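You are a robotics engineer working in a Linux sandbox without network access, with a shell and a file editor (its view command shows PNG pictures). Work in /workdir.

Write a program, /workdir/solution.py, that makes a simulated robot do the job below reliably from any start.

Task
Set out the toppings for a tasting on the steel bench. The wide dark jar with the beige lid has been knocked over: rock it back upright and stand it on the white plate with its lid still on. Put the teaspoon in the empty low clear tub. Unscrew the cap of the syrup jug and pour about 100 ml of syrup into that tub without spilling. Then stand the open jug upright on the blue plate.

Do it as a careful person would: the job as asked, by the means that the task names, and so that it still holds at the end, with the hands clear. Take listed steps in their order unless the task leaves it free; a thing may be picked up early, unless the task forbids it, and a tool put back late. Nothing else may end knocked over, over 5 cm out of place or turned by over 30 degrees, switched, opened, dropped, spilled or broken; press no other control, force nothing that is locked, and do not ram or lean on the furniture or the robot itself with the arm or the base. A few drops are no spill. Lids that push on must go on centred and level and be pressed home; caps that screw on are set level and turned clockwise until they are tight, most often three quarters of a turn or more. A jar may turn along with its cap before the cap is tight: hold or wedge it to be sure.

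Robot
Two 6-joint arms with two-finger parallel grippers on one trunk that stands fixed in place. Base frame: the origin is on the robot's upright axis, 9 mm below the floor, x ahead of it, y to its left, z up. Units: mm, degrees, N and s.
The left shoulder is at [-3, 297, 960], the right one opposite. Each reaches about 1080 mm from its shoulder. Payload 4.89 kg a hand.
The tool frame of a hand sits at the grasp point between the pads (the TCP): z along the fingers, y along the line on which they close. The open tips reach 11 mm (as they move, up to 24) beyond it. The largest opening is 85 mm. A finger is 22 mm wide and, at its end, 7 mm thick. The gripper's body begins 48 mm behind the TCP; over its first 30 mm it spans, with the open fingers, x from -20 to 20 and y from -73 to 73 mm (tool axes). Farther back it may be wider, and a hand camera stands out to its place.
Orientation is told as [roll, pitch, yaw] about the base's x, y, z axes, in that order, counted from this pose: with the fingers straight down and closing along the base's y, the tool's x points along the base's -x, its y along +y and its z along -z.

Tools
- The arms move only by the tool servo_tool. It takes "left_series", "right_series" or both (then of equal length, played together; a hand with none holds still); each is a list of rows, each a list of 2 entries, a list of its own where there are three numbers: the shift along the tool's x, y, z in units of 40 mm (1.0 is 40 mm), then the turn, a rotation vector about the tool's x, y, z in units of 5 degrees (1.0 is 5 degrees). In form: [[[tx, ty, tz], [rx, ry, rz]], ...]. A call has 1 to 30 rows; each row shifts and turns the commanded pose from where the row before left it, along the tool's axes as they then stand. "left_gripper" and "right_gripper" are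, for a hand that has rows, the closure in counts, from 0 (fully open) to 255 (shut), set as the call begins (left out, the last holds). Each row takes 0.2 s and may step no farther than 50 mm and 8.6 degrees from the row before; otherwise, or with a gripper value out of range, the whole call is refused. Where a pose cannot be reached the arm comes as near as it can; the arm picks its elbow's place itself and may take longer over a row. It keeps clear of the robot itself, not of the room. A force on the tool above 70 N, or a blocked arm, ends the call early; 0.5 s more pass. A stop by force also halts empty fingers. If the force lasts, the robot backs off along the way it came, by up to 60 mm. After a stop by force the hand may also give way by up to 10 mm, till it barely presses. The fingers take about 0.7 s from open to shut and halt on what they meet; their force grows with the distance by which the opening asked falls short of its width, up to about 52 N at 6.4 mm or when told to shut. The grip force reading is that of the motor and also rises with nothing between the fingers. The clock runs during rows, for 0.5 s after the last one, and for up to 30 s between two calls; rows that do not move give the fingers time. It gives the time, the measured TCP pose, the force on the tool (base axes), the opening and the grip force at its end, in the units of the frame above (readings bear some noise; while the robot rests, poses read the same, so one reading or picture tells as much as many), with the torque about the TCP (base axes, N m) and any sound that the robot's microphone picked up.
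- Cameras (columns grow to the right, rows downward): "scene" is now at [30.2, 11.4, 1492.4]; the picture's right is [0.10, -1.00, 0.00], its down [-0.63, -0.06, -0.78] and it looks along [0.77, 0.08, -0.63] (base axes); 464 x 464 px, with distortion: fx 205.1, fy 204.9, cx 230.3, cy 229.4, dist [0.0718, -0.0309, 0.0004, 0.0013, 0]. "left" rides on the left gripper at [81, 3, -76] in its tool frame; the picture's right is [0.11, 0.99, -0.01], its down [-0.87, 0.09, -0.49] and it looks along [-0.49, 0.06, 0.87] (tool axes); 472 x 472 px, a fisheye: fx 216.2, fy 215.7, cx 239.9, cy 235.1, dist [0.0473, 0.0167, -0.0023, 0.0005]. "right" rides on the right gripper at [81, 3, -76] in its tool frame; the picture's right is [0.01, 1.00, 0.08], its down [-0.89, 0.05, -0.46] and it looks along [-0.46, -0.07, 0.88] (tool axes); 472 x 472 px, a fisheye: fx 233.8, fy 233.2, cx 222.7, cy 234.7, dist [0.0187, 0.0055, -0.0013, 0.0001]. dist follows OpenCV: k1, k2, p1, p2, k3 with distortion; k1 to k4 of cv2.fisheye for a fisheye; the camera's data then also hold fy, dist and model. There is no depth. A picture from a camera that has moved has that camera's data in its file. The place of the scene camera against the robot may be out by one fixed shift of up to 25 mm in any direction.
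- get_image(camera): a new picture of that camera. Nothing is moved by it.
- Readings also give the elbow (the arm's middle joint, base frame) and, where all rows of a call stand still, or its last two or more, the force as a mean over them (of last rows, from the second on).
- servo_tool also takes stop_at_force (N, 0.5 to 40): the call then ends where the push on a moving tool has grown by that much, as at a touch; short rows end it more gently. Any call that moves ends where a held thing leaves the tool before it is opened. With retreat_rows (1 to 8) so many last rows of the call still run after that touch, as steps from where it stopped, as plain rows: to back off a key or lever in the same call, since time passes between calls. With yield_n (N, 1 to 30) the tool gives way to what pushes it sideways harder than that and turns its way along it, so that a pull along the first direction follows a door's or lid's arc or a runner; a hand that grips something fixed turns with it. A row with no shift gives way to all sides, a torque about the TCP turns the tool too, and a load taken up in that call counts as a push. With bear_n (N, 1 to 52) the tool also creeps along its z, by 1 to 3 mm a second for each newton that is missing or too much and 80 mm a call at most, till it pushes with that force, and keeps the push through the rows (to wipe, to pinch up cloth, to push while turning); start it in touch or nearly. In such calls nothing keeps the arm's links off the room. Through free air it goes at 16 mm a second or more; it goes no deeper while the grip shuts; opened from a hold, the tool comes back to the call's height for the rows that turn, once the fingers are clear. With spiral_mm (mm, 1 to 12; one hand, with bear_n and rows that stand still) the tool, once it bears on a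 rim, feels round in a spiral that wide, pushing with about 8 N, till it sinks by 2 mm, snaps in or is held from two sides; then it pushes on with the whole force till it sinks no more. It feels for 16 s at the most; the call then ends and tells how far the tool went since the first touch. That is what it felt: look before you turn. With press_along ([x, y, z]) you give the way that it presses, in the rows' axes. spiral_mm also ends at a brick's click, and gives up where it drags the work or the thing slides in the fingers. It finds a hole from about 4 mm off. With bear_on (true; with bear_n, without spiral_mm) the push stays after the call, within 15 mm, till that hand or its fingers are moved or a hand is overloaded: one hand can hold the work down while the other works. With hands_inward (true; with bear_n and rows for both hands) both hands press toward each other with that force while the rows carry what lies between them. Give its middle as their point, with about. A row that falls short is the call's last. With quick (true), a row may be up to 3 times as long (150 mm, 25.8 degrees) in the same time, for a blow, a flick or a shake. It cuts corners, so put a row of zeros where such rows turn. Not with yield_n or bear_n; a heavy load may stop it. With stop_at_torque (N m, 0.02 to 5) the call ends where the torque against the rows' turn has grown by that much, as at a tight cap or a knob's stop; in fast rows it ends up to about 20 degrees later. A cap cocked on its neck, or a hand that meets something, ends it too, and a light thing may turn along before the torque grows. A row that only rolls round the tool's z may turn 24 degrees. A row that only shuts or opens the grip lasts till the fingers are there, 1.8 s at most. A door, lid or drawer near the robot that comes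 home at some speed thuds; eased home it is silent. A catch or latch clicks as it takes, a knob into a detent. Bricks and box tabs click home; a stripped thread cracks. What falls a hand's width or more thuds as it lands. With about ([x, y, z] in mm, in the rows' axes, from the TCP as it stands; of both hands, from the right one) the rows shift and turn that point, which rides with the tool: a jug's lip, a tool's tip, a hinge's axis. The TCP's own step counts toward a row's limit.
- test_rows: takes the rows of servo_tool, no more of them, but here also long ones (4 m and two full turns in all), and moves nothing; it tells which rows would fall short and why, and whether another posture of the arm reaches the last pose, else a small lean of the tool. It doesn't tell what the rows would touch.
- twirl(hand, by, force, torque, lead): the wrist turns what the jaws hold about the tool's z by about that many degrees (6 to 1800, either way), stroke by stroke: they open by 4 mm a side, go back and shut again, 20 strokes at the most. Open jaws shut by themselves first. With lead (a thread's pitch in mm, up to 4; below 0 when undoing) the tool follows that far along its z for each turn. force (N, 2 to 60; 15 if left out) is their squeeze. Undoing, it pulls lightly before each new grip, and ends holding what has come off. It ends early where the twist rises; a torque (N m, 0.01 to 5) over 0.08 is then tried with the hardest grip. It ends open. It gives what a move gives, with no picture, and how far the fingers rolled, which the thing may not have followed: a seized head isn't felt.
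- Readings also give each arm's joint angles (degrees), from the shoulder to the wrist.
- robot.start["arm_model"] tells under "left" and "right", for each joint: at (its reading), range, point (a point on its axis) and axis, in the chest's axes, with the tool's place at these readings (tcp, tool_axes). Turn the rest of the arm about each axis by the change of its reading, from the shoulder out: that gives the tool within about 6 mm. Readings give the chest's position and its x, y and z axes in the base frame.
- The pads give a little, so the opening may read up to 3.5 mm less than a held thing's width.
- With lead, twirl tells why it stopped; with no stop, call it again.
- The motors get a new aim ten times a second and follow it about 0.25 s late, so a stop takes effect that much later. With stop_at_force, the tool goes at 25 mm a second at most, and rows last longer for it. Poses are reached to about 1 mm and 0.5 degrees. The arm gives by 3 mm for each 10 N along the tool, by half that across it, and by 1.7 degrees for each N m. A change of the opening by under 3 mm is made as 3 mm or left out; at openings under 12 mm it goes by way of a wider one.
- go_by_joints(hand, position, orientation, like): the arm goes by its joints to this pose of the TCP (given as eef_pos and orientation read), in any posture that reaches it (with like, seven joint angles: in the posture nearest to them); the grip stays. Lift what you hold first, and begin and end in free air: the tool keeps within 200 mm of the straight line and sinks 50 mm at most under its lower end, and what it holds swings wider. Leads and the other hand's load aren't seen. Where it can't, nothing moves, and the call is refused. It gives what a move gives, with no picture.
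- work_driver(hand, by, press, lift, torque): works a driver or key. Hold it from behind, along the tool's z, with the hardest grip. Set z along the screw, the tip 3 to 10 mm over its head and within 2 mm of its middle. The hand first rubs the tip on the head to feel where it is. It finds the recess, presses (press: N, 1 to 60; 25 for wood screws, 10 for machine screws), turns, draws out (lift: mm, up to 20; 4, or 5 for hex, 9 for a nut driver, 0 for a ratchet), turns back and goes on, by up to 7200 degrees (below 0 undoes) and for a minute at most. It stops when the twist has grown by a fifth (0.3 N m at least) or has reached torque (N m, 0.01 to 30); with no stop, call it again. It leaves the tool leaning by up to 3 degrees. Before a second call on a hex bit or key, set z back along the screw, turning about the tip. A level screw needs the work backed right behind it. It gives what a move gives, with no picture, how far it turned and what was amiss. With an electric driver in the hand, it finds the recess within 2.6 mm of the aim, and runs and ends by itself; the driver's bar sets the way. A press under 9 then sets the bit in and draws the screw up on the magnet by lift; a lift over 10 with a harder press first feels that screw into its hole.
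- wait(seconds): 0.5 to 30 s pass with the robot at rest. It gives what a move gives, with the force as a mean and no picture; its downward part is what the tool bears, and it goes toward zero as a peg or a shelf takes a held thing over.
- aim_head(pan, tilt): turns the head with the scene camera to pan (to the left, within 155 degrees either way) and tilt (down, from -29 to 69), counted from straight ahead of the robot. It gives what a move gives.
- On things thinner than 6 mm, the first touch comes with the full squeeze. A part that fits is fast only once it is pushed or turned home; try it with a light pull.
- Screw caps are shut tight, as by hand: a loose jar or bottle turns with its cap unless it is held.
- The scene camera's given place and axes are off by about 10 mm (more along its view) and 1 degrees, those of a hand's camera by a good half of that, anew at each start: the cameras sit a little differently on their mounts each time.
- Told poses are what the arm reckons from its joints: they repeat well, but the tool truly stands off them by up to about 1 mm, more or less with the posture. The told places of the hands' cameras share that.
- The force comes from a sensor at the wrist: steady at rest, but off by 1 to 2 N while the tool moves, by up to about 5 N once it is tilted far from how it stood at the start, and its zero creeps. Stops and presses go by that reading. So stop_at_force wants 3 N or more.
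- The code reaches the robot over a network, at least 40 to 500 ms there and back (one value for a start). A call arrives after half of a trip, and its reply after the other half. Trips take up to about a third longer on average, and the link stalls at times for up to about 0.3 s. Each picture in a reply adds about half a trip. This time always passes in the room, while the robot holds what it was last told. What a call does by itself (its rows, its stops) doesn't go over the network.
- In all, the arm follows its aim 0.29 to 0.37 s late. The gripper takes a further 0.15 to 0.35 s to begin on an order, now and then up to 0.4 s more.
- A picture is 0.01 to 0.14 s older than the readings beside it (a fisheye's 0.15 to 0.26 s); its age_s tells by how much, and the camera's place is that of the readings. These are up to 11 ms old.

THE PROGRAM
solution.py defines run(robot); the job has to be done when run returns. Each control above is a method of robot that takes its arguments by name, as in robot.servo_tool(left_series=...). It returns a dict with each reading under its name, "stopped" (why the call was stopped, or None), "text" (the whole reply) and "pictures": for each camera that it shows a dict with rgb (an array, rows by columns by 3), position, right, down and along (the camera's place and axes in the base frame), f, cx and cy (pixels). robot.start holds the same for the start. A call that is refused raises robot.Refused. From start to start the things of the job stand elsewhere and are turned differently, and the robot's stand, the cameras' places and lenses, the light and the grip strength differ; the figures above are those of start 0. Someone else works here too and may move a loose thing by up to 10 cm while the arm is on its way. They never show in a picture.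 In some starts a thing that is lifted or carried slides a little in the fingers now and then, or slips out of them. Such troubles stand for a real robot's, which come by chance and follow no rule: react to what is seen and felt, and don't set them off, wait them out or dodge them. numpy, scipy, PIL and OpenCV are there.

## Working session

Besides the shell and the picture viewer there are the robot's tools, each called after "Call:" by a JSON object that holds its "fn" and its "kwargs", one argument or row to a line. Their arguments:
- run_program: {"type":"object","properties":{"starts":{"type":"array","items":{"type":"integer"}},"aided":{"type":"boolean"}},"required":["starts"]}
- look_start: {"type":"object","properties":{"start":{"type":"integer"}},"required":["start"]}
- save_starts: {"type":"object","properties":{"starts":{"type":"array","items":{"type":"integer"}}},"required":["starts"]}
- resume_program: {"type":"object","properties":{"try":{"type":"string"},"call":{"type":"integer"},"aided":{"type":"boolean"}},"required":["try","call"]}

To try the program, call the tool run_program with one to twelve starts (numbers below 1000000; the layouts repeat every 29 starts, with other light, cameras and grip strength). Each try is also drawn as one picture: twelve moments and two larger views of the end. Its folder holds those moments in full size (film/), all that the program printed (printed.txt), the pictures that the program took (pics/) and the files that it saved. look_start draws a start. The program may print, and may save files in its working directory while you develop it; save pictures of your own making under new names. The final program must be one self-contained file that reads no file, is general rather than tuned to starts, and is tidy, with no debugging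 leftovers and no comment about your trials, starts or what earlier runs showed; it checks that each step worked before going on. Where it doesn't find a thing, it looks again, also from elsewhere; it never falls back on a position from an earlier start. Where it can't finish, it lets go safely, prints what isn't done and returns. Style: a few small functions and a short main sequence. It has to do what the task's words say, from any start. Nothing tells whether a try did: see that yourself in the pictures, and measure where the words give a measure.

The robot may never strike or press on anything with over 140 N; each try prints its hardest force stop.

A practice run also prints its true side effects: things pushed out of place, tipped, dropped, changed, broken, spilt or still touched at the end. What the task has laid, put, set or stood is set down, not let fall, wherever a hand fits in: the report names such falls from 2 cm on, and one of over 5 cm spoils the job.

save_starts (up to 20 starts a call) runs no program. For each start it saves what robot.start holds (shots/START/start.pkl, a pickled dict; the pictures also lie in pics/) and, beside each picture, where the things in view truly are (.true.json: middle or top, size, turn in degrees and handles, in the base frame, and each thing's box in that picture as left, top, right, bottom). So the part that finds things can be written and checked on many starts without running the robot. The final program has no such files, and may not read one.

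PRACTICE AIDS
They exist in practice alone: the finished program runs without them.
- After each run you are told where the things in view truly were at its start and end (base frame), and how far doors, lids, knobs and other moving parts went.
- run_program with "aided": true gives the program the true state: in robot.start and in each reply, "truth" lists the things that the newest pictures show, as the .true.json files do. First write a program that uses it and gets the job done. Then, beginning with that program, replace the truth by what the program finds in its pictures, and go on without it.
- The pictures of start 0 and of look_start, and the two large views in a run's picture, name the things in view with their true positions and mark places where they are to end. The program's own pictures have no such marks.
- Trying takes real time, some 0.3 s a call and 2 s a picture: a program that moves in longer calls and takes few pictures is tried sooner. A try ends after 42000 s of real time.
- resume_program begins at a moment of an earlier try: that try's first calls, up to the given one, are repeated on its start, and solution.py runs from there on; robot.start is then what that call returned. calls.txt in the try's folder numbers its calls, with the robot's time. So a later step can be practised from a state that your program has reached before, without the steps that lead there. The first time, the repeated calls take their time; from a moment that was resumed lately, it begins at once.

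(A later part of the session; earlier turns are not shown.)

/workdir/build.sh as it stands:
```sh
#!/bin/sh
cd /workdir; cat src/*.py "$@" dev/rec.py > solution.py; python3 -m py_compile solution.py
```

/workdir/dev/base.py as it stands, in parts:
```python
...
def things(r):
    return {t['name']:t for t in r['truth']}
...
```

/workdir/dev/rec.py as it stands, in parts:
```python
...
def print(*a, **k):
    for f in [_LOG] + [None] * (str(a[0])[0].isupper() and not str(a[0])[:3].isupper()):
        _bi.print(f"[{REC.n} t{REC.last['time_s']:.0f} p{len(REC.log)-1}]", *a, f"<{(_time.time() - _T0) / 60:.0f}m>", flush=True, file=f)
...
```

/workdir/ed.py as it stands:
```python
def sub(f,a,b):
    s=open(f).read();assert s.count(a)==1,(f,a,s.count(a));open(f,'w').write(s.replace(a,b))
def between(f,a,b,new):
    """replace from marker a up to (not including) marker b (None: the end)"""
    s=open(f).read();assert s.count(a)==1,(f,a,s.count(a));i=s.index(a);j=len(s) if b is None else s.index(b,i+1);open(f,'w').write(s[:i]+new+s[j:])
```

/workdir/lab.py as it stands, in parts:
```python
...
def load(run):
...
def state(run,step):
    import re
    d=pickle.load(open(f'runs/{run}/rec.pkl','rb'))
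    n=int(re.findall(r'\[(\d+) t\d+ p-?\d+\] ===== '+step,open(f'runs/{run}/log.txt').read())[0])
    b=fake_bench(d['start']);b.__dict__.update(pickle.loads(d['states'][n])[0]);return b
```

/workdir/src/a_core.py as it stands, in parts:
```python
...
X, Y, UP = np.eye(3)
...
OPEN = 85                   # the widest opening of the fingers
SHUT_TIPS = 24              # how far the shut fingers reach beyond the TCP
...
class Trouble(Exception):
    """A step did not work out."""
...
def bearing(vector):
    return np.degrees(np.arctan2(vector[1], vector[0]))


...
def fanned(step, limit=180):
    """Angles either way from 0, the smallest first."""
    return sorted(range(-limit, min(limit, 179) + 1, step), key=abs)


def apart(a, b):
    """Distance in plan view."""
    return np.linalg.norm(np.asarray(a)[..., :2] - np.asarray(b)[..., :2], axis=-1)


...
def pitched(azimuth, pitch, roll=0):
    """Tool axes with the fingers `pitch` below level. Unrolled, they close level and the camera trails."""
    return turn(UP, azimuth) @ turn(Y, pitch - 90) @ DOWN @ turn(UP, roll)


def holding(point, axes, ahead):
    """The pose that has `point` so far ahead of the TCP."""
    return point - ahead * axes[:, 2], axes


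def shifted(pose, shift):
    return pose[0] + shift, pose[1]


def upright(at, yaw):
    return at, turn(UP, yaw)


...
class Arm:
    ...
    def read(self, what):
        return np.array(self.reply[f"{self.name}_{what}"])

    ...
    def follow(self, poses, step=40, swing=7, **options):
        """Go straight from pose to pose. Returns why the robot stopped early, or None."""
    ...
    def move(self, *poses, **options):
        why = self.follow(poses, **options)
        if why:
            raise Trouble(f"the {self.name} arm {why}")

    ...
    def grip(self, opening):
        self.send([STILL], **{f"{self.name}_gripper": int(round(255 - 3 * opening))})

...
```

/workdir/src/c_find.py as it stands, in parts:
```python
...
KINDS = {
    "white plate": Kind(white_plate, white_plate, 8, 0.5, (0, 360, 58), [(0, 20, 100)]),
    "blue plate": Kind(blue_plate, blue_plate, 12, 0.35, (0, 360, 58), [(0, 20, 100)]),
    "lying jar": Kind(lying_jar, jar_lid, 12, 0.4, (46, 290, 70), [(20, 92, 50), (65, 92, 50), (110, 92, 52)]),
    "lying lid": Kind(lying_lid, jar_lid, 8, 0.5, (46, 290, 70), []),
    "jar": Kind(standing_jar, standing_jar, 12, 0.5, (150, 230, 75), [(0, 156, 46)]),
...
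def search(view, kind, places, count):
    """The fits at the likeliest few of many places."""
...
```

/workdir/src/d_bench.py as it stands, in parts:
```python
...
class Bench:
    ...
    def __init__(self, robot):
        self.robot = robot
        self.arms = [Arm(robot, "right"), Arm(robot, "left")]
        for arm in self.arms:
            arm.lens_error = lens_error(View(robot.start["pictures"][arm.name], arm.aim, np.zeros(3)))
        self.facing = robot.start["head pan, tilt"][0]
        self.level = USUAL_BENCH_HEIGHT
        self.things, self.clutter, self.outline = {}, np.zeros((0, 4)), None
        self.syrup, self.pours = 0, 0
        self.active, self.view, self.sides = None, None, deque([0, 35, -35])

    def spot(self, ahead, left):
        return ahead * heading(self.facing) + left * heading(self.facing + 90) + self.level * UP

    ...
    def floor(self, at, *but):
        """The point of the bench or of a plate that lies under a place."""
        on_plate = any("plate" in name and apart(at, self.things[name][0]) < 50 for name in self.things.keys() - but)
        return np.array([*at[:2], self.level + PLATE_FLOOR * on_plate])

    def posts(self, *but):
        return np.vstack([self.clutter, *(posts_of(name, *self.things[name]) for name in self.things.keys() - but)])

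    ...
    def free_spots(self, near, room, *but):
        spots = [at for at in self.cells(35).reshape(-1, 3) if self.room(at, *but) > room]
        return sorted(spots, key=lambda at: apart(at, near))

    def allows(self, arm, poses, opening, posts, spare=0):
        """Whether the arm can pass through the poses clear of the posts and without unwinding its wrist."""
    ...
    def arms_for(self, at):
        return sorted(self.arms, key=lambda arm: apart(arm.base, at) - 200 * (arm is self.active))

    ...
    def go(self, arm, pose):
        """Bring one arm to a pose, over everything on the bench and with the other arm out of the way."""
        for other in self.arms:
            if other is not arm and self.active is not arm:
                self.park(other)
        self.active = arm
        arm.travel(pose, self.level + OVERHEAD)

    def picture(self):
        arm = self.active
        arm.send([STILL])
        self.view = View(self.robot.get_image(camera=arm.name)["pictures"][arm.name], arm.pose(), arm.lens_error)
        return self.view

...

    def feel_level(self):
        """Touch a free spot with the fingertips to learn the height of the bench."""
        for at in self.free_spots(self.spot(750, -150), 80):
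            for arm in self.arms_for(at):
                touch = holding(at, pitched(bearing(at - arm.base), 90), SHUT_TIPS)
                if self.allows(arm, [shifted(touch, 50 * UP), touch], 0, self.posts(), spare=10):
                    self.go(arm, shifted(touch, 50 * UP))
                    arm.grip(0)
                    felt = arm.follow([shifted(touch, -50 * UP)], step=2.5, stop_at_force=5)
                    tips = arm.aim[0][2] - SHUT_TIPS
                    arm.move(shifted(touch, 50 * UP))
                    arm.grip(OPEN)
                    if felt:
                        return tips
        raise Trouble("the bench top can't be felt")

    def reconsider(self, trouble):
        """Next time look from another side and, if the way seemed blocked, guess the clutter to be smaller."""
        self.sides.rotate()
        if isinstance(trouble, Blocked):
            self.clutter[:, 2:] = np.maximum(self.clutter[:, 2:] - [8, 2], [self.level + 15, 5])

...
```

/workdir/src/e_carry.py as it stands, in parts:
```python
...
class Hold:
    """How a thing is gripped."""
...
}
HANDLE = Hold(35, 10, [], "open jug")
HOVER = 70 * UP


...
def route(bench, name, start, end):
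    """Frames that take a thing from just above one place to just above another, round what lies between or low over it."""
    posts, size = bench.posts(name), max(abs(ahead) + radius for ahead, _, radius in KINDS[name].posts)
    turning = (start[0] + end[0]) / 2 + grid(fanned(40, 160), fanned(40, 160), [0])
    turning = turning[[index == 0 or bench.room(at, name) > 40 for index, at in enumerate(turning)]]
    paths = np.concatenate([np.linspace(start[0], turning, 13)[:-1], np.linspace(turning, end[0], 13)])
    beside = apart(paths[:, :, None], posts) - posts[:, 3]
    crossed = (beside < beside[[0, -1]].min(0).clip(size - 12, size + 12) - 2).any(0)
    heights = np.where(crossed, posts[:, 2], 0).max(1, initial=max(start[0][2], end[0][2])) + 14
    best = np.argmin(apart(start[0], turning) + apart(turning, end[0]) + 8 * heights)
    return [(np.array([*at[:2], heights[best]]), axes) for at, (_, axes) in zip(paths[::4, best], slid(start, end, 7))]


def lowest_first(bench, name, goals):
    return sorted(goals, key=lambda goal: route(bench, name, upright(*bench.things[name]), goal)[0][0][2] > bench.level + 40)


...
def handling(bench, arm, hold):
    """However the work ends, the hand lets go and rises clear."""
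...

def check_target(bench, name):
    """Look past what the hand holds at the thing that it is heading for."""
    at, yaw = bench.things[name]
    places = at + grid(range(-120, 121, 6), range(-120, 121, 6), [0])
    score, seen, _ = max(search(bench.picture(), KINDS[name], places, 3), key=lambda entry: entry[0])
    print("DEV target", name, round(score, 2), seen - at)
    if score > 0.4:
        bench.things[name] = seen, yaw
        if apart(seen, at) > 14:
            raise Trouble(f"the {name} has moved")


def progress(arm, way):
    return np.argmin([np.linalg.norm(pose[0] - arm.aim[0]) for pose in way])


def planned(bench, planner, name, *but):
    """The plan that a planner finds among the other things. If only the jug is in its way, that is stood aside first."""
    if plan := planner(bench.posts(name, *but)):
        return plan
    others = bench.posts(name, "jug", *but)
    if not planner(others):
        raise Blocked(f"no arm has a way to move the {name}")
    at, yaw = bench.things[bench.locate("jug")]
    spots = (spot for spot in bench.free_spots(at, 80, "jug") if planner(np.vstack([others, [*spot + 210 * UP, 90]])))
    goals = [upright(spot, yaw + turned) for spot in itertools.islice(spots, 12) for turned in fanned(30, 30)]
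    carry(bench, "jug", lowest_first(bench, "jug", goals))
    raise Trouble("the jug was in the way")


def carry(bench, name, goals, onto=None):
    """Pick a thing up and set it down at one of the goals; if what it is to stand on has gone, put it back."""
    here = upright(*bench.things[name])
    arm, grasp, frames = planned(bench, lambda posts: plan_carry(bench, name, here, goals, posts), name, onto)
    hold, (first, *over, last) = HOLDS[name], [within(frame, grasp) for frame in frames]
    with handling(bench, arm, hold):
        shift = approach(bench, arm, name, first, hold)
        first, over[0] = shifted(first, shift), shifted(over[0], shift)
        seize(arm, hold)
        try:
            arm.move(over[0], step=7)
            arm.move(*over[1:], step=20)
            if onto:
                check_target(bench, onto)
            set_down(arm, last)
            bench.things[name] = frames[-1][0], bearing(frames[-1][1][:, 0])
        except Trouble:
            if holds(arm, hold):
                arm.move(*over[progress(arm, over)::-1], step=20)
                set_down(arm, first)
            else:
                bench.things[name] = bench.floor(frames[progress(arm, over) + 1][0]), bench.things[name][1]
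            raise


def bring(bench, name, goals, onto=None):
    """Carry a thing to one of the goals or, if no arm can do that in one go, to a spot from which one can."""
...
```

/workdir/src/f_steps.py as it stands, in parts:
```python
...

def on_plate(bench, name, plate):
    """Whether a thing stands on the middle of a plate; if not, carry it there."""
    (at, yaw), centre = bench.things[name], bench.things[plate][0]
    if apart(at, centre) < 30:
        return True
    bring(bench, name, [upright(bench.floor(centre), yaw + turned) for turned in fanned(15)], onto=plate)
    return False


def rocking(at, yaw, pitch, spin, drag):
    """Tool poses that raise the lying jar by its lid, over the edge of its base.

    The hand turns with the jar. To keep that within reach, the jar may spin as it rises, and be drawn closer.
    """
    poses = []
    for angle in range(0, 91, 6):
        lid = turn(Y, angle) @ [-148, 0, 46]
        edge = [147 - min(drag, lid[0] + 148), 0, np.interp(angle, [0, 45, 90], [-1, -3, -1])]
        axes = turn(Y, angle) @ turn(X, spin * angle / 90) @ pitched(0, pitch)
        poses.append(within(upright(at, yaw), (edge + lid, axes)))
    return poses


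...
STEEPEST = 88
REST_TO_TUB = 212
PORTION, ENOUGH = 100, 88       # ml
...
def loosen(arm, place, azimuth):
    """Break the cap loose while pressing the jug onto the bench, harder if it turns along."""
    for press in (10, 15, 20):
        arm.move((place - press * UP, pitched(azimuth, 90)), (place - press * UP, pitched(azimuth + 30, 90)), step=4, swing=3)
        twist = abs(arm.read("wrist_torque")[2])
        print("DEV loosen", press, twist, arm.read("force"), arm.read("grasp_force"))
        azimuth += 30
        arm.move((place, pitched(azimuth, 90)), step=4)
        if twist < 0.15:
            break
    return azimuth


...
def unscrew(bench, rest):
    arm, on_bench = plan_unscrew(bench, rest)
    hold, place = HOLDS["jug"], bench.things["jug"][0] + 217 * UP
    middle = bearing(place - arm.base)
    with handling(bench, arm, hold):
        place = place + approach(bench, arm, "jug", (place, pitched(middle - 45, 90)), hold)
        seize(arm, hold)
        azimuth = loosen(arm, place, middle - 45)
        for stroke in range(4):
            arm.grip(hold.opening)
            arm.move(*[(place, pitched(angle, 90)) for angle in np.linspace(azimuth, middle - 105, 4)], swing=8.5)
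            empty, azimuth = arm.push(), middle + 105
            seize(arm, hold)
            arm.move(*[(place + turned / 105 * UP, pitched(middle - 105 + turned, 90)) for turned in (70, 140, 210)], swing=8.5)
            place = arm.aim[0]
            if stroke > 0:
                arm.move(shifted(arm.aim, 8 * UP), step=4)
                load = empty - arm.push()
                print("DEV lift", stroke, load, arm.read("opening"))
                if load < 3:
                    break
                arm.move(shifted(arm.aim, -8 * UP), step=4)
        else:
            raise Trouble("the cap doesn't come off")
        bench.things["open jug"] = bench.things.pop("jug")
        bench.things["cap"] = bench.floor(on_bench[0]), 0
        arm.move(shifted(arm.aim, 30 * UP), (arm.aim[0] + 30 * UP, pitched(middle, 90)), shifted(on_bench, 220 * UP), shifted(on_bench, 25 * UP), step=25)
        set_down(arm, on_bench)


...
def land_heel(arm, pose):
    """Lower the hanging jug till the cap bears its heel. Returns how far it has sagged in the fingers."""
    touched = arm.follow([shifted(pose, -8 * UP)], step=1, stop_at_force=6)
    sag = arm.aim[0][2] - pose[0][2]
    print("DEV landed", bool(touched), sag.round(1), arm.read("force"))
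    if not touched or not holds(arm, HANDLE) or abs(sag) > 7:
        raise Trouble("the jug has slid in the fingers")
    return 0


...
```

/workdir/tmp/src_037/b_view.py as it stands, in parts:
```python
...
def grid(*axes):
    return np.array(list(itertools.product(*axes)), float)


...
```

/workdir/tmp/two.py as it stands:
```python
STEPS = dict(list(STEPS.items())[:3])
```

```bash
cd /workdir && python3 - <<'EOF'
from ed import *
sub('src/d_bench.py',"""        self.syrup, self.pours = 0, 0
""","""        self.homes = {}     # where a plate lay before something fell near it
        self.alarms = []    # places from which a thing seemed to have gone
        self.syrup, self.pours = 0, 0
""")
between('src/e_carry.py','def check_target','def progress','''def check_target(bench, name):
    """Look past what the hand holds at the thing that it is heading for."""
    at, yaw = bench.things[name]
    places = at + grid(range(-120, 121, 4), range(-120, 121, 4), [0])
    score, seen, _ = max(search(bench.picture(), KINDS[name], places, 4), key=lambda entry: entry[0])
    print("DEV target", name, round(score, 2), seen - at)
    if score > 0.33 and apart(seen, at) > 14 and all(apart(at, alarm) > 14 for alarm in bench.alarms):
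        bench.things[name] = seen, yaw
        bench.alarms.append(at)
        raise Trouble(f"the {name} has moved")


''')
sub('src/e_carry.py',"""bench.things[name][1]
            raise
""","""bench.things[name][1]
                if onto and apart(bench.things[name][0], bench.things[onto][0]) < 200:
                    bench.homes[onto] = bench.things[onto][0]
            raise
""")
between('src/f_steps.py','def on_plate','def rocking','''def drag(bench, plate, goal):
    """Slide a plate to a place, with the fingertips pressed lightly on its middle."""
    centre = bench.things[plate][0]
    for pitch, arm, turned in itertools.product((90, 65, 45), bench.arms_for(centre), fanned(30, 60)):
        touch = holding(bench.floor(centre), pitched(bearing(centre - arm.base) + turned, pitch), SHUT_TIPS)
        if bench.allows(arm, [shifted(touch, HOVER), touch, shifted(touch, goal - centre)], 0, bench.posts(plate)):
            with handling(bench, arm, FINGERTIPS):
                bench.touch(arm, touch, 20)
                arm.move(shifted(arm.aim, -5 * UP), shifted(arm.aim, goal - centre - 5 * UP), step=5)
                print("DEV drag", arm.read("force"))
            return


def on_plate(bench, name, plate):
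    """Whether a thing stands on the middle of a plate; if not, carry it there.

    If it slipped on the way and shoved the plate, it is stood aside first and the plate is slid back.
    """
    (at, yaw), centre = bench.things[name], bench.things[plate][0]
    home = bench.homes.pop(plate, centre)
    if apart(home, centre) > 35:
        if apart(home, at) < 146:
            bench.homes[plate] = home
            spots = [spot for spot in bench.free_spots(at, 70, name) if apart(spot, home) > 170]
            bring(bench, name, [upright(spot, yaw) for spot in spots[:20]])
        else:
            drag(bench, plate, home)
    elif apart(at, centre) > 30:
        bring(bench, name, [upright(bench.floor(centre), yaw + turned) for turned in fanned(15)], onto=plate)
    else:
        return True
    return False


''')
sub('src/e_carry.py','HANDLE = Hold(35, 10, [], "open jug")\n','HANDLE = Hold(35, 10, [], "open jug")\nFINGERTIPS = Hold(0, 0, [])\n')
between('src/d_bench.py','    def feel_level','    def reconsider','''    def touch(self, arm, pose, leeway):
        """Lower the shut fingers through a pose till they meet something. Returns whether they did."""
        self.go(arm, shifted(pose, 50 * UP))
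        arm.grip(0)
        return bool(arm.follow([shifted(pose, -leeway * UP)], step=2.5, stop_at_force=5))

    def feel_level(self):
        """Touch a free spot with the fingertips to learn the height of the bench."""
        for at in self.free_spots(self.spot(750, -150), 80):
            for arm in self.arms_for(at):
                pose = holding(at, pitched(bearing(at - arm.base), 90), SHUT_TIPS)
                if self.allows(arm, [shifted(pose, 50 * UP), pose], 0, self.posts(), spare=10):
                    felt, tips = self.touch(arm, pose, 50), arm.aim[0][2] - SHUT_TIPS
                    arm.move(shifted(pose, 50 * UP))
                    arm.grip(OPEN)
                    if felt:
                        return tips
        raise Trouble("the bench top can't be felt")

''')
sub('src/f_steps.py','REST_TO_TUB = 212','REST_TO_TUB = 209')
sub('src/f_steps.py',"""    sag = arm.aim[0][2] - pose[0][2]
""","""    sag = arm.aim[0][2] - pose[0][2] - 3
""")
sub('src/f_steps.py',"""abs(sag) > 7:
        raise Trouble("the jug has slid in the fingers")
    return 0""","""abs(sag) > 5.5:
        raise Trouble("the jug has slid in the fingers")
    return sag""")
EOF
grep -h "landed" runs/04*/log.txt runs/03[89]*/log.txt; python3 heel.py "041_*"
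```

```text
[204 t401 p38] DEV landed True 7.4 [ 0.2  0.1 -9.2] <11m>
[230 t465 p42] DEV landed True 2.1 [-0.7  0.3 -8.7] <13m>
[239 t510 p42] DEV landed True 3.9 [ 1.3 -0.9 -7.6] <15m>
[227 t456 p41] DEV landed True 2.5 [ -1.1   0.6 -11.6] <13m>
[248 t476 p47] DEV landed True 3.0 [ -2.   -0.4 -10.9] <15m>
start14 43 targ tilt 61 grip [ 41.   0. 176.] heel-cap [14.  2.] heel-tub [-201.    2.] foot 15.0 lip [-39.   2. 144.] 15.3
start14 44 pour tilt 60 grip [ 41.   1. 176.] heel-cap [10.  3.] heel-tub [-205.   -0.] foot 15.0 lip [-45.  -0. 148.] 15.1
start14 57 pour tilt 77 grip [ 41.   0. 174.] heel-cap [3. 1.] heel-tub [-212.   -2.] foot 18.0 lip [-23.  -2.  97.] 14.5
start2 43 targ tilt 62 grip [ 41.   0. 179.] heel-cap [8. 3.] heel-tub [-205.    4.] foot 15.0 lip [-41.   4. 141.] 16.7
start2 44 pour tilt 60 grip [ 41.  -0. 179.] heel-cap [8. 3.] heel-tub [-204.    4.] foot 15.0 lip [-45.   4. 147.] 16.6
start2 57 pour tilt 77 grip [ 41.   0. 175.] heel-cap [2. 3.] heel-tub [-210.    4.] foot 17.0 lip [-21.   4.  96.] 16.4
start22 42 targ tilt 61 grip [ 39.   0. 178.] heel-cap [2. 4.] heel-tub [-201.    4.] foot 16.0 lip [-39.   4. 145.] 20.7
start22 43 pour tilt 59 grip [ 38.   0. 178.] heel-cap [0. 4.] heel-tub [-207.   -1.] foot 16.0 lip [-50.  -1. 151.] 21.7
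start22 52 pour tilt 70 grip [ 40.   1. 177.] heel-cap [-1.  4.] heel-tub [-209.   -1.] foot 17.0 lip [-30.  -1. 119.] 21.3
start24 48 targ tilt 61 grip [ 39.  -1. 178.] heel-cap [ 9. -1.] heel-tub [-202.    0.] foot 15.0 lip [-41.   0. 144.] 16.3
start24 49 pour tilt 59 grip [ 39.  -1. 178.] heel-cap [ 8. -1.] heel-tub [-204.    1.] foot 15.0 lip [-46.   1. 150.] 16.4
start24 58 pour tilt 72 grip [ 42.  -1. 176.] heel-cap [ 5. -1.] heel-tub [-207.    2.] foot 16.0 lip [-24.   2. 113.] 16.3
```

```bash
cd /workdir && cat tmp/two.py; cat > tmp/mk.py <<'EOF'
import pickle,numpy as np,os
st=pickle.load(open('runs/041_start24/rec.pkl','rb'))
s,active,arms=pickle.loads(st['states'][39])
s['homes']={'white plate':s['things']['white plate'][0]};s['alarms']=[]
s['things'].pop('lying jar');s['things']['jar']=(np.array([712,-480,854.8]),0);s['things']['jug']=(np.array([319.4,-802.4,854.8]),256)
from scipy.spatial.transform import Rotation
r=dict(st['calls'])[98]
for a in arms: a['aim']=(np.array(r[a['name']+'_eef_pos']),Rotation.from_euler('xyz',r[a['name']+'_orientation'],True).as_matrix()@np.diag([-1.,1,-1]))
open('tmp/state.py','w').write(f'\n_RESUME={98,"stand_jar",pickle.dumps((s,active,arms))!r}\nSTEPS=dict(list(STEPS.items())[:2])\n')
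os.system('./build.sh tmp/state.py')
EOF
python3 tmp/mk.py && python3 -c "import solution"
```

```text
STEPS = dict(list(STEPS.items())[:3])
```

Call:
{"fn": "resume_program", "kwargs": {
  "try": "041_start24",
  "call": 98,
  "aided": true
}}

```text
start 24: the program ran to its end; ended at 299 s after 68 calls; force stops 0; side effects: none; picture: runs/042_start24/film.png
truly, at the start (base frame, mm): hazelnut spread jar middle [692.0, -569.0, 901.0], turned -103.0 degrees; side plate middle [803.0, -436.0, 866.0], turned 121.0 degrees; maple syrup jug middle [562.0, -550.0, 958.0], turned -101.0 degrees; portion tub middle [381.0, -664.0, 886.0], turned 147.0 degrees; side plate middle [541.0, -838.0, 866.0], turned 155.0 degrees; teaspoon middle [182.0, -868.0, 863.0], turned -13.0 degrees; jug cap middle [563.0, -546.0, 1054.0], turned -45.0 degrees; jar lid middle [623.0, -554.0, 901.0], turned -103.0 degrees
truly, at the end (base frame, mm): hazelnut spread jar middle [803.0, -436.0, 939.0], turned -7.0 degrees; side plate middle [803.0, -435.0, 866.0], turned 128.0 degrees; maple syrup jug middle [318.0, -806.0, 958.0], turned -102.0 degrees; portion tub middle [381.0, -664.0, 886.0], turned 147.0 degrees; side plate middle [541.0, -838.0, 866.0], turned 155.0 degrees; teaspoon middle [182.0, -868.0, 863.0], turned -13.0 degrees; jug cap middle [319.0, -802.0, 1054.0], turned -43.0 degrees
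truly, parts that move: sample drawer slides from 0 (shut) to 360 (open) mm: 0 at the start, 0 to 0 on the way, 0 at the end; sealer time dial turns from 0 (shut) to 180 (open) degrees: 0 at the start, 0 to 0 on the way, 0 at the end; sealer arm turns from 0 (shut) to 20 (open) degrees: -0 at the start, -0 to -0 on the way, -0 at the end; shop scale tare button slides from 0 (shut) to 2 (open) mm: -0 at the start, -0 to -0 on the way, -0 at the end; ticket drawer slides from 0 (shut) to 360 (open) mm: 0 at the start, 0 to 0 on the way, 0 at the end
[165 t295 p12] The tasting is set out, with about 0 ml of syrup. <11m>
[165 t295 p12] Not done: the rest of the portion, as no more came out of the jug. <11m>
```

```bash
cd /workdir && cat runs/042_start24/log.txt | cut -c1-150; awk 'length>120{print FILENAME": "FNR": "length}' src/*.py
```

```text
[98 t190 p-1] ===== stand_jar <6m>
[104 t196 p1] see white plate [ 819.9 -364.7  854.8] 0 err [ 0.9 -0.7 -1.2]  tilt 0 <6m>
[107 t200 p2] see jar [ 712.6 -474.5  854.8] 0 err [-0.4  0.5 -1.2]  tilt 0 <7m>
[107 t200 p2] approach jar right pitch 90 <7m>
[110 t204 p3] DEV hover jar 0.81 [-0.  -1.8  0. ] <7m>
[114 t211 p3] grip 80.4 53.1 <7m>
[124 t226 p4] see white plate [ 819.5 -364.   854.8] 0 err [ 0.5 -0.  -1.2]  tilt 0 <8m>
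[127 t230 p5] see jar [ 621.9 -462.1  854.8] 0 err [-0.1  0.9 -1.2]  tilt 0 <8m>
[130 t242 p5] STOP stopped in row 24 (right hand): the force on the tool changed by as much as was asked; the commanded pose now  <8m>
[131 t246 p5] DEV drag [ 1.5  2.4 10.2] <8m>
[140 t259 p7] see white plate [ 802.5 -434.9  854.8] 0 err [-0.5  0.1 -1.2]  tilt 0 <9m>
[143 t262 p8] see jar [ 622.1 -461.9  854.8] 0 err [ 0.1  1.1 -1.2]  tilt 0 <9m>
[143 t262 p8] approach jar right pitch 90 <9m>
[146 t266 p9] DEV hover jar 0.84 [ 0.  -1.3  0. ] <9m>
[150 t273 p9] grip 80.4 52.6 <10m>
[154 t278 p10] DEV target white plate 0.32 [-1.5 -0.   0. ] <10m>
[162 t292 p11] see white plate [ 802.1 -435.2  854.8] 0 err [-0.9 -0.2 -1.2]  tilt 0 <10m>
[165 t295 p12] see jar [ 802.8 -434.8  860.8] 0 err [-0.2  1.2 -1.2]  tilt 0 <11m>
[165 t295 p12] The tasting is set out, with about 0 ml of syrup. <11m>
[165 t295 p12] Not done: the rest of the portion, as no more came out of the jug. <11m>
src/e_carry.py: 49: 123
src/e_carry.py: 62: 125
src/e_carry.py: 158: 121
src/f_steps.py: 213: 126
src/f_steps.py: 248: 128
src/f_steps.py: 261: 154
src/f_steps.py: 289: 189
```

```bash
cd /workdir && python3 - <<'EOF'
from ed import *
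sub('src/e_carry.py','"""Frames that take a thing from just above one place to just above another, round what lies between or low over it."""','"""Frames that take a thing from above one place to above another, round what lies between or low over it."""')
sub('src/e_carry.py',"""    return sorted(goals, key=lambda goal: route(bench, name, upright(*bench.things[name]), goal)[0][0][2] > bench.level + 40)
""","""    here = upright(*bench.things[name])
    return sorted(goals, key=lambda goal: route(bench, name, here, goal)[0][0][2] > bench.level + 40)
""")
sub('src/e_carry.py',"""    spots = (spot for spot in bench.free_spots(at, 80, "jug") if planner(np.vstack([others, [*spot + 210 * UP, 90]])))
""","""    spots = (spot for spot in bench.free_spots(at, 80, "jug") if planner(np.vstack([others, [*spot + 210 * UP, 90]])))
""")
sub('src/f_steps.py',"""        arm.move((place - press * UP, pitched(azimuth, 90)), (place - press * UP, pitched(azimuth + 30, 90)), step=4, swing=3)
""","""        arm.move(*[(place - press * UP, pitched(azimuth + turned, 90)) for turned in (0, 30)], step=4, swing=3)
""")
sub('src/f_steps.py',"""            arm.move(*[(place + turned / 105 * UP, pitched(middle - 105 + turned, 90)) for turned in (70, 140, 210)], swing=8.5)
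""","""            helix = [(place + turned / 105 * UP, pitched(middle - 105 + turned, 90)) for turned in (70, 140, 210)]
            arm.move(*helix, swing=8.5)
""")
sub('src/f_steps.py',"""        arm.move(shifted(arm.aim, 30 * UP), (arm.aim[0] + 30 * UP, pitched(middle, 90)), shifted(on_bench, 220 * UP), shifted(on_bench, 25 * UP), step=25)
""","""        above = shifted(arm.aim, 30 * UP)
        arm.move(above, (above[0], pitched(middle, 90)), *[shifted(on_bench, up * UP) for up in (220, 25)], step=25)
""")
EOF
awk 'length>120{print FILENAME": "FNR": "$0}' src/*.py; ./build.sh; python3 -c "import solution"; python3 plan_test.py "[0]" | tail -5
```

```text
src/e_carry.py: 159:     """The plan that a planner finds among the other things. If only the jug is in its way, that is stood aside first."""
src/f_steps.py: 291:         print("DEV pour", round(tilt, 1), round(seconds, 1), round(bench.syrup), round(flow, 1), bench.active.read("force"), bench.active.read("wrist_torque"), bench.active.read("opening"))
Traceback (most recent call last):
  File "/workdir/plan_test.py", line 55, in <module>
    if step(b):break
       ~~~~^^^
  File "/workdir/src/f_steps.py", line 85, in stand_jar
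    return on_plate(bench, "jar", "white plate")
  File "/workdir/src/f_steps.py", line 25, in on_plate
    home = bench.homes.pop(plate, centre)
           ^^^^^^^^^^^
AttributeError: 'Bench' object has no attribute 'homes'
```

Call:
{"fn": "run_program", "kwargs": {
  "starts": [123,113,114,115,126,127,116,125,108,110,105,106],
  "aided": true
}}

```text
start 123: the program ran to its end; ended at 612 s after 325 calls; force stops 0; side effects: none; picture: runs/043_start123/film.png
truly, at the start (base frame, mm): hazelnut spread jar middle [848.0, 161.0, 900.0], turned 73.0 degrees; side plate middle [636.0, 190.0, 864.0], turned 169.0 degrees; maple syrup jug middle [727.0, -114.0, 957.0], turned 123.0 degrees; portion tub middle [838.0, -330.0, 885.0], turned 93.0 degrees; side plate middle [931.0, -152.0, 864.0], turned 96.0 degrees; teaspoon middle [812.0, -532.0, 862.0], turned -80.0 degrees; jug cap middle [729.0, -118.0, 1052.0], turned 123.0 degrees
truly, at the end (base frame, mm): hazelnut spread jar middle [639.0, 186.0, 938.0], turned 117.0 degrees; side plate middle [636.0, 190.0, 864.0], turned 169.0 degrees; maple syrup jug middle [927.0, -152.0, 963.0], turned 140.0 degrees; portion tub middle [834.0, -332.0, 885.0], turned 93.0 degrees; side plate middle [930.0, -152.0, 864.0], turned 96.0 degrees; teaspoon middle [850.0, -319.0, 900.0], turned -153.0 degrees
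truly, parts that move: sample drawer slides from 0 (shut) to 360 (open) mm: 0 at the start, 0 to 0 on the way, 0 at the end; sealer time dial turns from 0 (shut) to 180 (open) degrees: 0 at the start, 0 to 0 on the way, 0 at the end; sealer arm turns from 0 (shut) to 20 (open) degrees: -0 at the start, -0 to -0 on the way, -0 at the end; shop scale tare button slides from 0 (shut) to 2 (open) mm: -0 at the start, -0 to -0 on the way, -0 at the end; print key slides from 0 (shut) to 2 (open) mm: -0 at the start, -0 to -0 on the way, -0 at the end; sweets key slides from 0 (shut) to 2 (open) mm: -0 at the start, -0 to -0 on the way, -0 at the end; label printer lid turns from 0 (shut) to 100 (open) degrees: -0 at the start, -0 to -0 on the way, -0 at the end; pastry key slides from 0 (shut) to 2 (open) mm: -0 at the start, -0 to -0 on the way, -0 at the end
[105 t201 p25] Looking again, as the left arm stopped in row 5 (left hand): the force on the tool changed by as much as was asked; the commanded pose now lies on the row's line, as far along as the tool got. <6m>
[323 t604 p68] The tasting is set out, with about 95 ml of syrup. <66m>

start 113: the program ran to its end; ended at 696 s after 321 calls; force stops 0; side effects: none; picture: runs/043_start113/film.png
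truly, at the start (base frame, mm): hazelnut spread jar middle [846.0, 287.0, 902.0], turned 95.0 degrees; side plate middle [766.0, 547.0, 866.0], turned 5.0 degrees; maple syrup jug middle [805.0, -15.0, 959.0], turned 89.0 degrees; portion tub middle [812.0, -208.0, 886.0], turned 100.0 degrees; side plate middle [1018.0, 8.0, 866.0], turned -24.0 degrees; teaspoon middle [961.0, -285.0, 863.0], turned -145.0 degrees; jar lid middle [776.0, 281.0, 902.0], turned 95.0 degrees; jug cap middle [805.0, -18.0, 1054.0], turned 112.0 degrees
truly, at the end (base frame, mm): hazelnut spread jar middle [769.0, 547.0, 940.0], turned 119.0 degrees; side plate middle [766.0, 547.0, 866.0], turned 5.0 degrees; maple syrup jug middle [1020.0, 11.0, 965.0], turned 114.0 degrees; portion tub middle [812.0, -208.0, 886.0], turned 100.0 degrees; side plate middle [1018.0, 8.0, 866.0], turned -24.0 degrees; teaspoon middle [830.0, -199.0, 902.0], turned -160.0 degrees; mini oven door middle [138.0, -808.0, 1019.0], turned to -0.0 degrees (shut 0.0, open 88.0)
truly, parts that move: mini oven door turns from 0 (shut) to 88 (open) degrees: -0 at the start, -0 to -0 on the way, -0 at the end; sample drawer slides from 0 (shut) to 360 (open) mm: 0 at the start, 0 to 0 on the way, 0 at the end; shop scale tare button slides from 0 (shut) to 2 (open) mm: -0 at the start, -0 to -0 on the way, -0 at the end; ticket drawer slides from 0 (shut) to 360 (open) mm: 0 at the start, 0 to 0 on the way, 0 at the end; sealer time dial turns from 0 (shut) to 180 (open) degrees: 0 at the start, 0 to 0 on the way, 0 at the end; sealer arm turns from 0 (shut) to 20 (open) degrees: -0 at the start, -0 to -0 on the way, -0 at the end; print key slides from 0 (shut) to 2 (open) mm: -0 at the start, -0 to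 -0 on the way, -0 at the end
[111 t231 p23] Looking again, as the fingers missed. <7m>
[130 t268 p27] Looking again, as the fingers missed. <8m>
[319 t687 p63] The tasting is set out, with about 105 ml of syrup. <59m>

start 114: the program ran to its end; ended at 563 s after 278 calls; force stops 0; side effects: none; picture: runs/043_start114/film.png
truly, at the start (base frame, mm): hazelnut spread jar middle [876.0, 178.0, 897.0], turned 83.0 degrees; side plate middle [900.0, 515.0, 861.0], turned -44.0 degrees; maple syrup jug middle [775.0, 27.0, 954.0], turned 55.0 degrees; portion tub middle [807.0, -365.0, 882.0], turned -58.0 degrees; side plate middle [1052.0, -199.0, 861.0], turned -18.0 degrees; teaspoon middle [760.0, -530.0, 858.0], turned -115.0 degrees; jug cap middle [773.0, 23.0, 1050.0], turned 75.0 degrees; jar lid middle [807.0, 186.0, 897.0], turned 83.0 degrees
truly, at the end (base frame, mm): hazelnut spread jar middle [902.0, 514.0, 935.0], turned 120.0 degrees; side plate middle [900.0, 515.0, 861.0], turned -44.0 degrees; maple syrup jug middle [1051.0, -196.0, 960.0], turned 128.0 degrees; portion tub middle [806.0, -365.0, 882.0], turned -57.0 degrees; side plate middle [1052.0, -199.0, 861.0], turned -18.0 degrees; teaspoon middle [826.0, -360.0, 897.0], turned -157.0 degrees
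truly, parts that move: sample drawer slides from 0 (shut) to 360 (open) mm: 0 at the start, 0 to 0 on the way, 0 at the end; shop scale tare button slides from 0 (shut) to 2 (open) mm: -0 at the start, -0 to -0 on the way, -0 at the end; ticket drawer slides from 0 (shut) to 360 (open) mm: 0 at the start, 0 to 0 on the way, 0 at the end; sealer time dial turns from 0 (shut) to 180 (open) degrees: 0 at the start, 0 to 0 on the way, 0 at the end; sealer arm turns from 0 (shut) to 20 (open) degrees: -0 at the start, -0 to -0 on the way, -0 at the end; print key slides from 0 (shut) to 2 (open) mm: -0 at the start, -0 to -0 on the way, -0 at the end; sweets key slides from 0 (shut) to 2 (open) mm: -0 at the start, -0 to -0 on the way, -0 at the end; pastry key slides from 0 (shut) to 2 (open) mm: -0 at the start, -0 to -0 on the way, -0 at the end
[276 t554 p55] The tasting is set out, with about 95 ml of syrup. <70m>

start 115: the simulator could not run this start; take another

start 126: the program ran to its end; ended at 663 s after 273 calls; force stops 0; side effects: none; picture: runs/043_start126/film.png
truly, at the start (base frame, mm): hazelnut spread jar middle [748.0, 295.0, 899.0], turned -86.0 degrees; side plate middle [681.0, 711.0, 864.0], turned 132.0 degrees; maple syrup jug middle [668.0, -8.0, 956.0], turned -80.0 degrees; portion tub middle [944.0, -273.0, 884.0], turned 136.0 degrees; side plate middle [897.0, 124.0, 864.0], turned -75.0 degrees; teaspoon middle [800.0, -269.0, 861.0], turned 163.0 degrees; jug cap middle [667.0, -4.0, 1053.0], turned -10.0 degrees; jar lid middle [678.0, 290.0, 899.0], turned -86.0 degrees
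truly, at the end (base frame, mm): hazelnut spread jar middle [683.0, 715.0, 938.0], turned 88.0 degrees; side plate middle [681.0, 711.0, 864.0], turned 132.0 degrees; maple syrup jug middle [892.0, 128.0, 963.0], turned 172.0 degrees; portion tub middle [944.0, -273.0, 884.0], turned 136.0 degrees; side plate middle [896.0, 124.0, 864.0], turned -75.0 degrees; teaspoon middle [964.0, -277.0, 900.0], turned 162.0 degrees; mini oven door middle [104.0, -776.0, 1017.0], turned to -0.0 degrees (shut 0.0, open 88.0); jar lid middle [683.0, 715.0, 1008.0], turned 88.0 degrees
truly, parts that move: mini oven door turns from 0 (shut) to 88 (open) degrees: -0 at the start, -0 to -0 on the way, -0 at the end; sample drawer slides from 0 (shut) to 360 (open) mm: 0 at the start, 0 to 0 on the way, 0 at the end; ticket drawer slides from 0 (shut) to 360 (open) mm: 0 at the start, 0 to 0 on the way, 0 at the end; shop scale tare button slides from 0 (shut) to 2 (open) mm: -0 at the start, -0 to -0 on the way, -0 at the end; sealer time dial turns from 0 (shut) to 180 (open) degrees: 0 at the start, 0 to 0 on the way, 0 at the end; sealer arm turns from 0 (shut) to 20 (open) degrees: -0 at the start, -0 to -0 on the way, -0 at the end; print key slides from 0 (shut) to 2 (open) mm: -0 at the start, -0 to -0 on the way, -0 at the end; sweets key slides from 0 (shut) to 2 (open) mm: -0 at the start, -0 to -0 on the way, -0 at the end
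[271 t653 p54] The tasting is set out, with about 95 ml of syrup. <72m>

start 127: the simulator could not run this start; take another

start 116: the program ran to its end; ended at 586 s after 272 calls; force stops 0; side effects: none; picture: runs/043_start116/film.png
truly, at the start (base frame, mm): hazelnut spread jar middle [869.0, 213.0, 905.0], turned 96.0 degrees; side plate middle [765.0, 332.0, 869.0], turned -107.0 degrees; maple syrup jug middle [760.0, -9.0, 961.0], turned -146.0 degrees; portion tub middle [716.0, -272.0, 889.0], turned 53.0 degrees; side plate middle [1022.0, 15.0, 869.0], turned -164.0 degrees; teaspoon middle [948.0, -385.0, 866.0], turned 100.0 degrees; jug cap middle [763.0, -7.0, 1057.0], turned -96.0 degrees
truly, at the end (base frame, mm): hazelnut spread jar middle [766.0, 329.0, 942.0], turned 165.0 degrees; side plate middle [765.0, 332.0, 869.0], turned -107.0 degrees; maple syrup jug middle [1018.0, 14.0, 967.0], turned 139.0 degrees; portion tub middle [754.0, -341.0, 889.0], turned 54.0 degrees; side plate middle [1022.0, 14.0, 869.0], turned -164.0 degrees; teaspoon middle [759.0, -361.0, 904.0], turned 99.0 degrees
truly, parts that move: sample drawer slides from 0 (shut) to 360 (open) mm: 0 at the start, 0 to 0 on the way, 0 at the end; shop scale tare button slides from 0 (shut) to 2 (open) mm: -0 at the start, -0 to -0 on the way, -0 at the end; sealer time dial turns from 0 (shut) to 180 (open) degrees: 0 at the start, 0 to 0 on the way, 0 at the end; sealer arm turns from 0 (shut) to 20 (open) degrees: -0 at the start, -0 to -0 on the way, -0 at the end; ticket drawer slides from 0 (shut) to 360 (open) mm: 0 at the start, 0 to 0 on the way, 0 at the end
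[271 t579 p54] The tasting is set out, with about 97 ml of syrup. <72m>

start 125: the program ran to its end; ended at 527 s after 268 calls; force stops 0; side effects: none; picture: runs/043_start125/film.png
truly, at the start (base frame, mm): hazelnut spread jar middle [824.0, 102.0, 887.0], turned 79.0 degrees; side plate middle [796.0, 406.0, 851.0], turned -158.0 degrees; maple syrup jug middle [663.0, -80.0, 944.0], turned -59.0 degrees; portion tub middle [655.0, -258.0, 871.0], turned 39.0 degrees; side plate middle [965.0, -184.0, 851.0], turned -120.0 degrees; teaspoon middle [752.0, -466.0, 848.0], turned 164.0 degrees; jug cap middle [661.0, -77.0, 1040.0], turned 26.0 degrees
truly, at the end (base frame, mm): hazelnut spread jar middle [795.0, 410.0, 925.0], turned 95.0 degrees; side plate middle [796.0, 406.0, 851.0], turned -158.0 degrees; maple syrup jug middle [964.0, -187.0, 950.0], turned -102.0 degrees; portion tub middle [655.0, -258.0, 871.0], turned 39.0 degrees; side plate middle [965.0, -184.0, 851.0], turned -120.0 degrees; teaspoon middle [670.0, -245.0, 887.0], turned -138.0 degrees
truly, parts that move: sample drawer slides from 0 (shut) to 360 (open) mm: 0 at the start, 0 to 0 on the way, 0 at the end; shop scale tare button slides from 0 (shut) to 2 (open) mm: -0 at the start, -0 to -0 on the way, -0 at the end; ticket drawer slides from 0 (shut) to 360 (open) mm: 0 at the start, 0 to 0 on the way, 0 at the end; sealer time dial turns from 0 (shut) to 180 (open) degrees: 0 at the start, 0 to 0 on the way, 0 at the end; print key slides from 0 (shut) to 2 (open) mm: -0 at the start, -0 to -0 on the way, -0 at the end; sealer arm turns from 0 (shut) to 20 (open) degrees: -0 at the start, -0 to -0 on the way, -0 at the end
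[266 t519 p54] The tasting is set out, with about 100 ml of syrup. <72m>

start 108: the program ran to its end; ended at 722 s after 373 calls; force stops 0; side effects: none; picture: runs/043_start108/film.png
truly, at the start (base frame, mm): hazelnut spread jar middle [735.0, 230.0, 890.0], turned 104.0 degrees; side plate middle [772.0, 384.0, 854.0], turned 179.0 degrees; maple syrup jug middle [715.0, -247.0, 947.0], turned -148.0 degrees; portion tub middle [777.0, -395.0, 874.0], turned -111.0 degrees; side plate middle [847.0, 3.0, 854.0], turned -80.0 degrees; teaspoon middle [1061.0, -161.0, 851.0], turned 169.0 degrees; jug cap middle [718.0, -245.0, 1042.0], turned -148.0 degrees
truly, at the end (base frame, mm): hazelnut spread jar middle [777.0, 385.0, 928.0], turned 47.0 degrees; side plate middle [772.0, 384.0, 854.0], turned 179.0 degrees; maple syrup jug middle [849.0, 2.0, 953.0], turned 128.0 degrees; portion tub middle [777.0, -395.0, 874.0], turned -111.0 degrees; side plate middle [848.0, 3.0, 854.0], turned -80.0 degrees; teaspoon middle [797.0, -399.0, 890.0], turned 161.0 degrees
truly, parts that move: sealer time dial turns from 0 (shut) to 180 (open) degrees: 0 at the start, 0 to 0 on the way, 0 at the end; sample drawer slides from 0 (shut) to 360 (open) mm: 0 at the start, 0 to 0 on the way, 0 at the end; shop scale tare button slides from 0 (shut) to 2 (open) mm: -0 at the start, -0 to -0 on the way, -0 at the end; sealer arm turns from 0 (shut) to 20 (open) degrees: -0 at the start, -0 to -0 on the way, -0 at the end; ticket drawer slides from 0 (shut) to 360 (open) mm: 0 at the start, 0 to 0 on the way, 0 at the end
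[116 t210 p24] Looking again, as the jug was in the way. <7m>
[138 t255 p28] Looking again, as the right arm stopped in row 7 (right hand): the held thing left the tool; the commanded pose is now the measured one. <8m>
[281 t537 p52] Looking again, as the jug has slid in the fingers. <19m>
[372 t716 p74] The tasting is set out, with about 98 ml of syrup. <67m>

start 110: the simulator could not run this start; take another

start 105: the program ran to its end; ended at 518 s after 233 calls; force stops 0; side effects: none; picture: runs/043_start105/film.png
truly, at the start (base frame, mm): hazelnut spread jar middle [836.0, 128.0, 893.0], turned -102.0 degrees; side plate middle [778.0, 473.0, 857.0], turned 72.0 degrees; maple syrup jug middle [743.0, 52.0, 949.0], turned -116.0 degrees; portion tub middle [739.0, -547.0, 877.0], turned -175.0 degrees; side plate middle [1012.0, -179.0, 857.0], turned 33.0 degrees; teaspoon middle [875.0, -526.0, 854.0], turned 110.0 degrees; jug cap middle [745.0, 55.0, 1045.0], turned -116.0 degrees
truly, at the end (base frame, mm): hazelnut spread jar middle [775.0, 475.0, 930.0], turned 123.0 degrees; side plate middle [778.0, 473.0, 857.0], turned 72.0 degrees; maple syrup jug middle [728.0, -33.0, 949.0], turned -120.0 degrees; portion tub middle [739.0, -547.0, 877.0], turned -175.0 degrees; side plate middle [1012.0, -179.0, 857.0], turned 33.0 degrees; teaspoon middle [839.0, -576.0, 854.0], turned 98.0 degrees
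truly, parts that move: sample drawer slides from 0 (shut) to 360 (open) mm: 0 at the start, 0 to 0 on the way, 0 at the end; ticket drawer slides from 0 (shut) to 360 (open) mm: 0 at the start, 0 to 0 on the way, 0 at the end; shop scale tare button slides from 0 (shut) to 2 (open) mm: -0 at the start, -0 to -0 on the way, -0 at the end; sealer time dial turns from 0 (shut) to 180 (open) degrees: 0 at the start, 0 to 0 on the way, 0 at the end; sealer arm turns from 0 (shut) to 20 (open) degrees: -0 at the start, -0 to -0 on the way, -0 at the end; print key slides from 0 (shut) to 2 (open) mm: -0 at the start, -0 to -0 on the way, -0 at the end; sweets key slides from 0 (shut) to 2 (open) mm: -0 at the start, -0 to -0 on the way, -0 at the end; label printer lid turns from 0 (shut) to 100 (open) degrees: -0 at the start, -0 to -0 on the way, -0 at the end
[66 t160 p14] Looking again, as the left arm stopped in row 1 (left hand): the held thing left the tool; the commanded pose is now the measured one. <5m>
[136 t311 p27] Looking again, as the right arm stopped in row 5 (right hand): the held thing left the tool; the commanded pose is now the measured one. <11m>
[232 t512 p56] Stopping, as the spoon is nowhere to be seen. Not done: putting the spoon in the tub; unscrewing the cap; pouring the syrup; standing the jug on the blue plate. <18m>

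start 106: the program ran to its end; ended at 600 s after 301 calls; force stops 0; side effects: none; picture: runs/043_start106/film.png
truly, at the start (base frame, mm): hazelnut spread jar middle [766.0, -438.0, 895.0], turned 46.0 degrees; side plate middle [937.0, -172.0, 860.0], turned 32.0 degrees; maple syrup jug middle [615.0, -421.0, 952.0], turned -94.0 degrees; portion tub middle [272.0, -854.0, 880.0], turned -70.0 degrees; side plate middle [714.0, -776.0, 860.0], turned 135.0 degrees; teaspoon middle [416.0, -892.0, 857.0], turned 42.0 degrees; jug cap middle [616.0, -417.0, 1049.0], turned -25.0 degrees
truly, at the end (base frame, mm): hazelnut spread jar middle [939.0, -179.0, 934.0], turned -80.0 degrees; side plate middle [937.0, -172.0, 860.0], turned 32.0 degrees; maple syrup jug middle [719.0, -775.0, 959.0], turned 49.0 degrees; portion tub middle [272.0, -854.0, 880.0], turned -70.0 degrees; side plate middle [714.0, -776.0, 860.0], turned 135.0 degrees; teaspoon middle [258.0, -868.0, 896.0], turned 37.0 degrees; jug cap middle [414.0, -700.0, 860.0], turned 121.0 degrees
truly, parts that move: sample drawer slides from 0 (shut) to 360 (open) mm: 0 at the start, 0 to 0 on the way, 0 at the end; shop scale tare button slides from 0 (shut) to 2 (open) mm: -0 at the start, -0 to -0 on the way, -0 at the end; ticket drawer slides from 0 (shut) to 360 (open) mm: 0 at the start, 0 to 0 on the way, 0 at the end; sealer time dial turns from 0 (shut) to 180 (open) degrees: 0 at the start, 0 to 0 on the way, 0 at the end; sealer arm turns from 0 (shut) to 20 (open) degrees: -0 at the start, -0 to -0 on the way, -0 at the end; print key slides from 0 (shut) to 2 (open) mm: -0 at the start, -0 to -0 on the way, -0 at the end
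[62 t113 p14] Looking again, as the jug was in the way. <4m>
[300 t596 p60] The tasting is set out, with about 101 ml of syrup. <66m>
```

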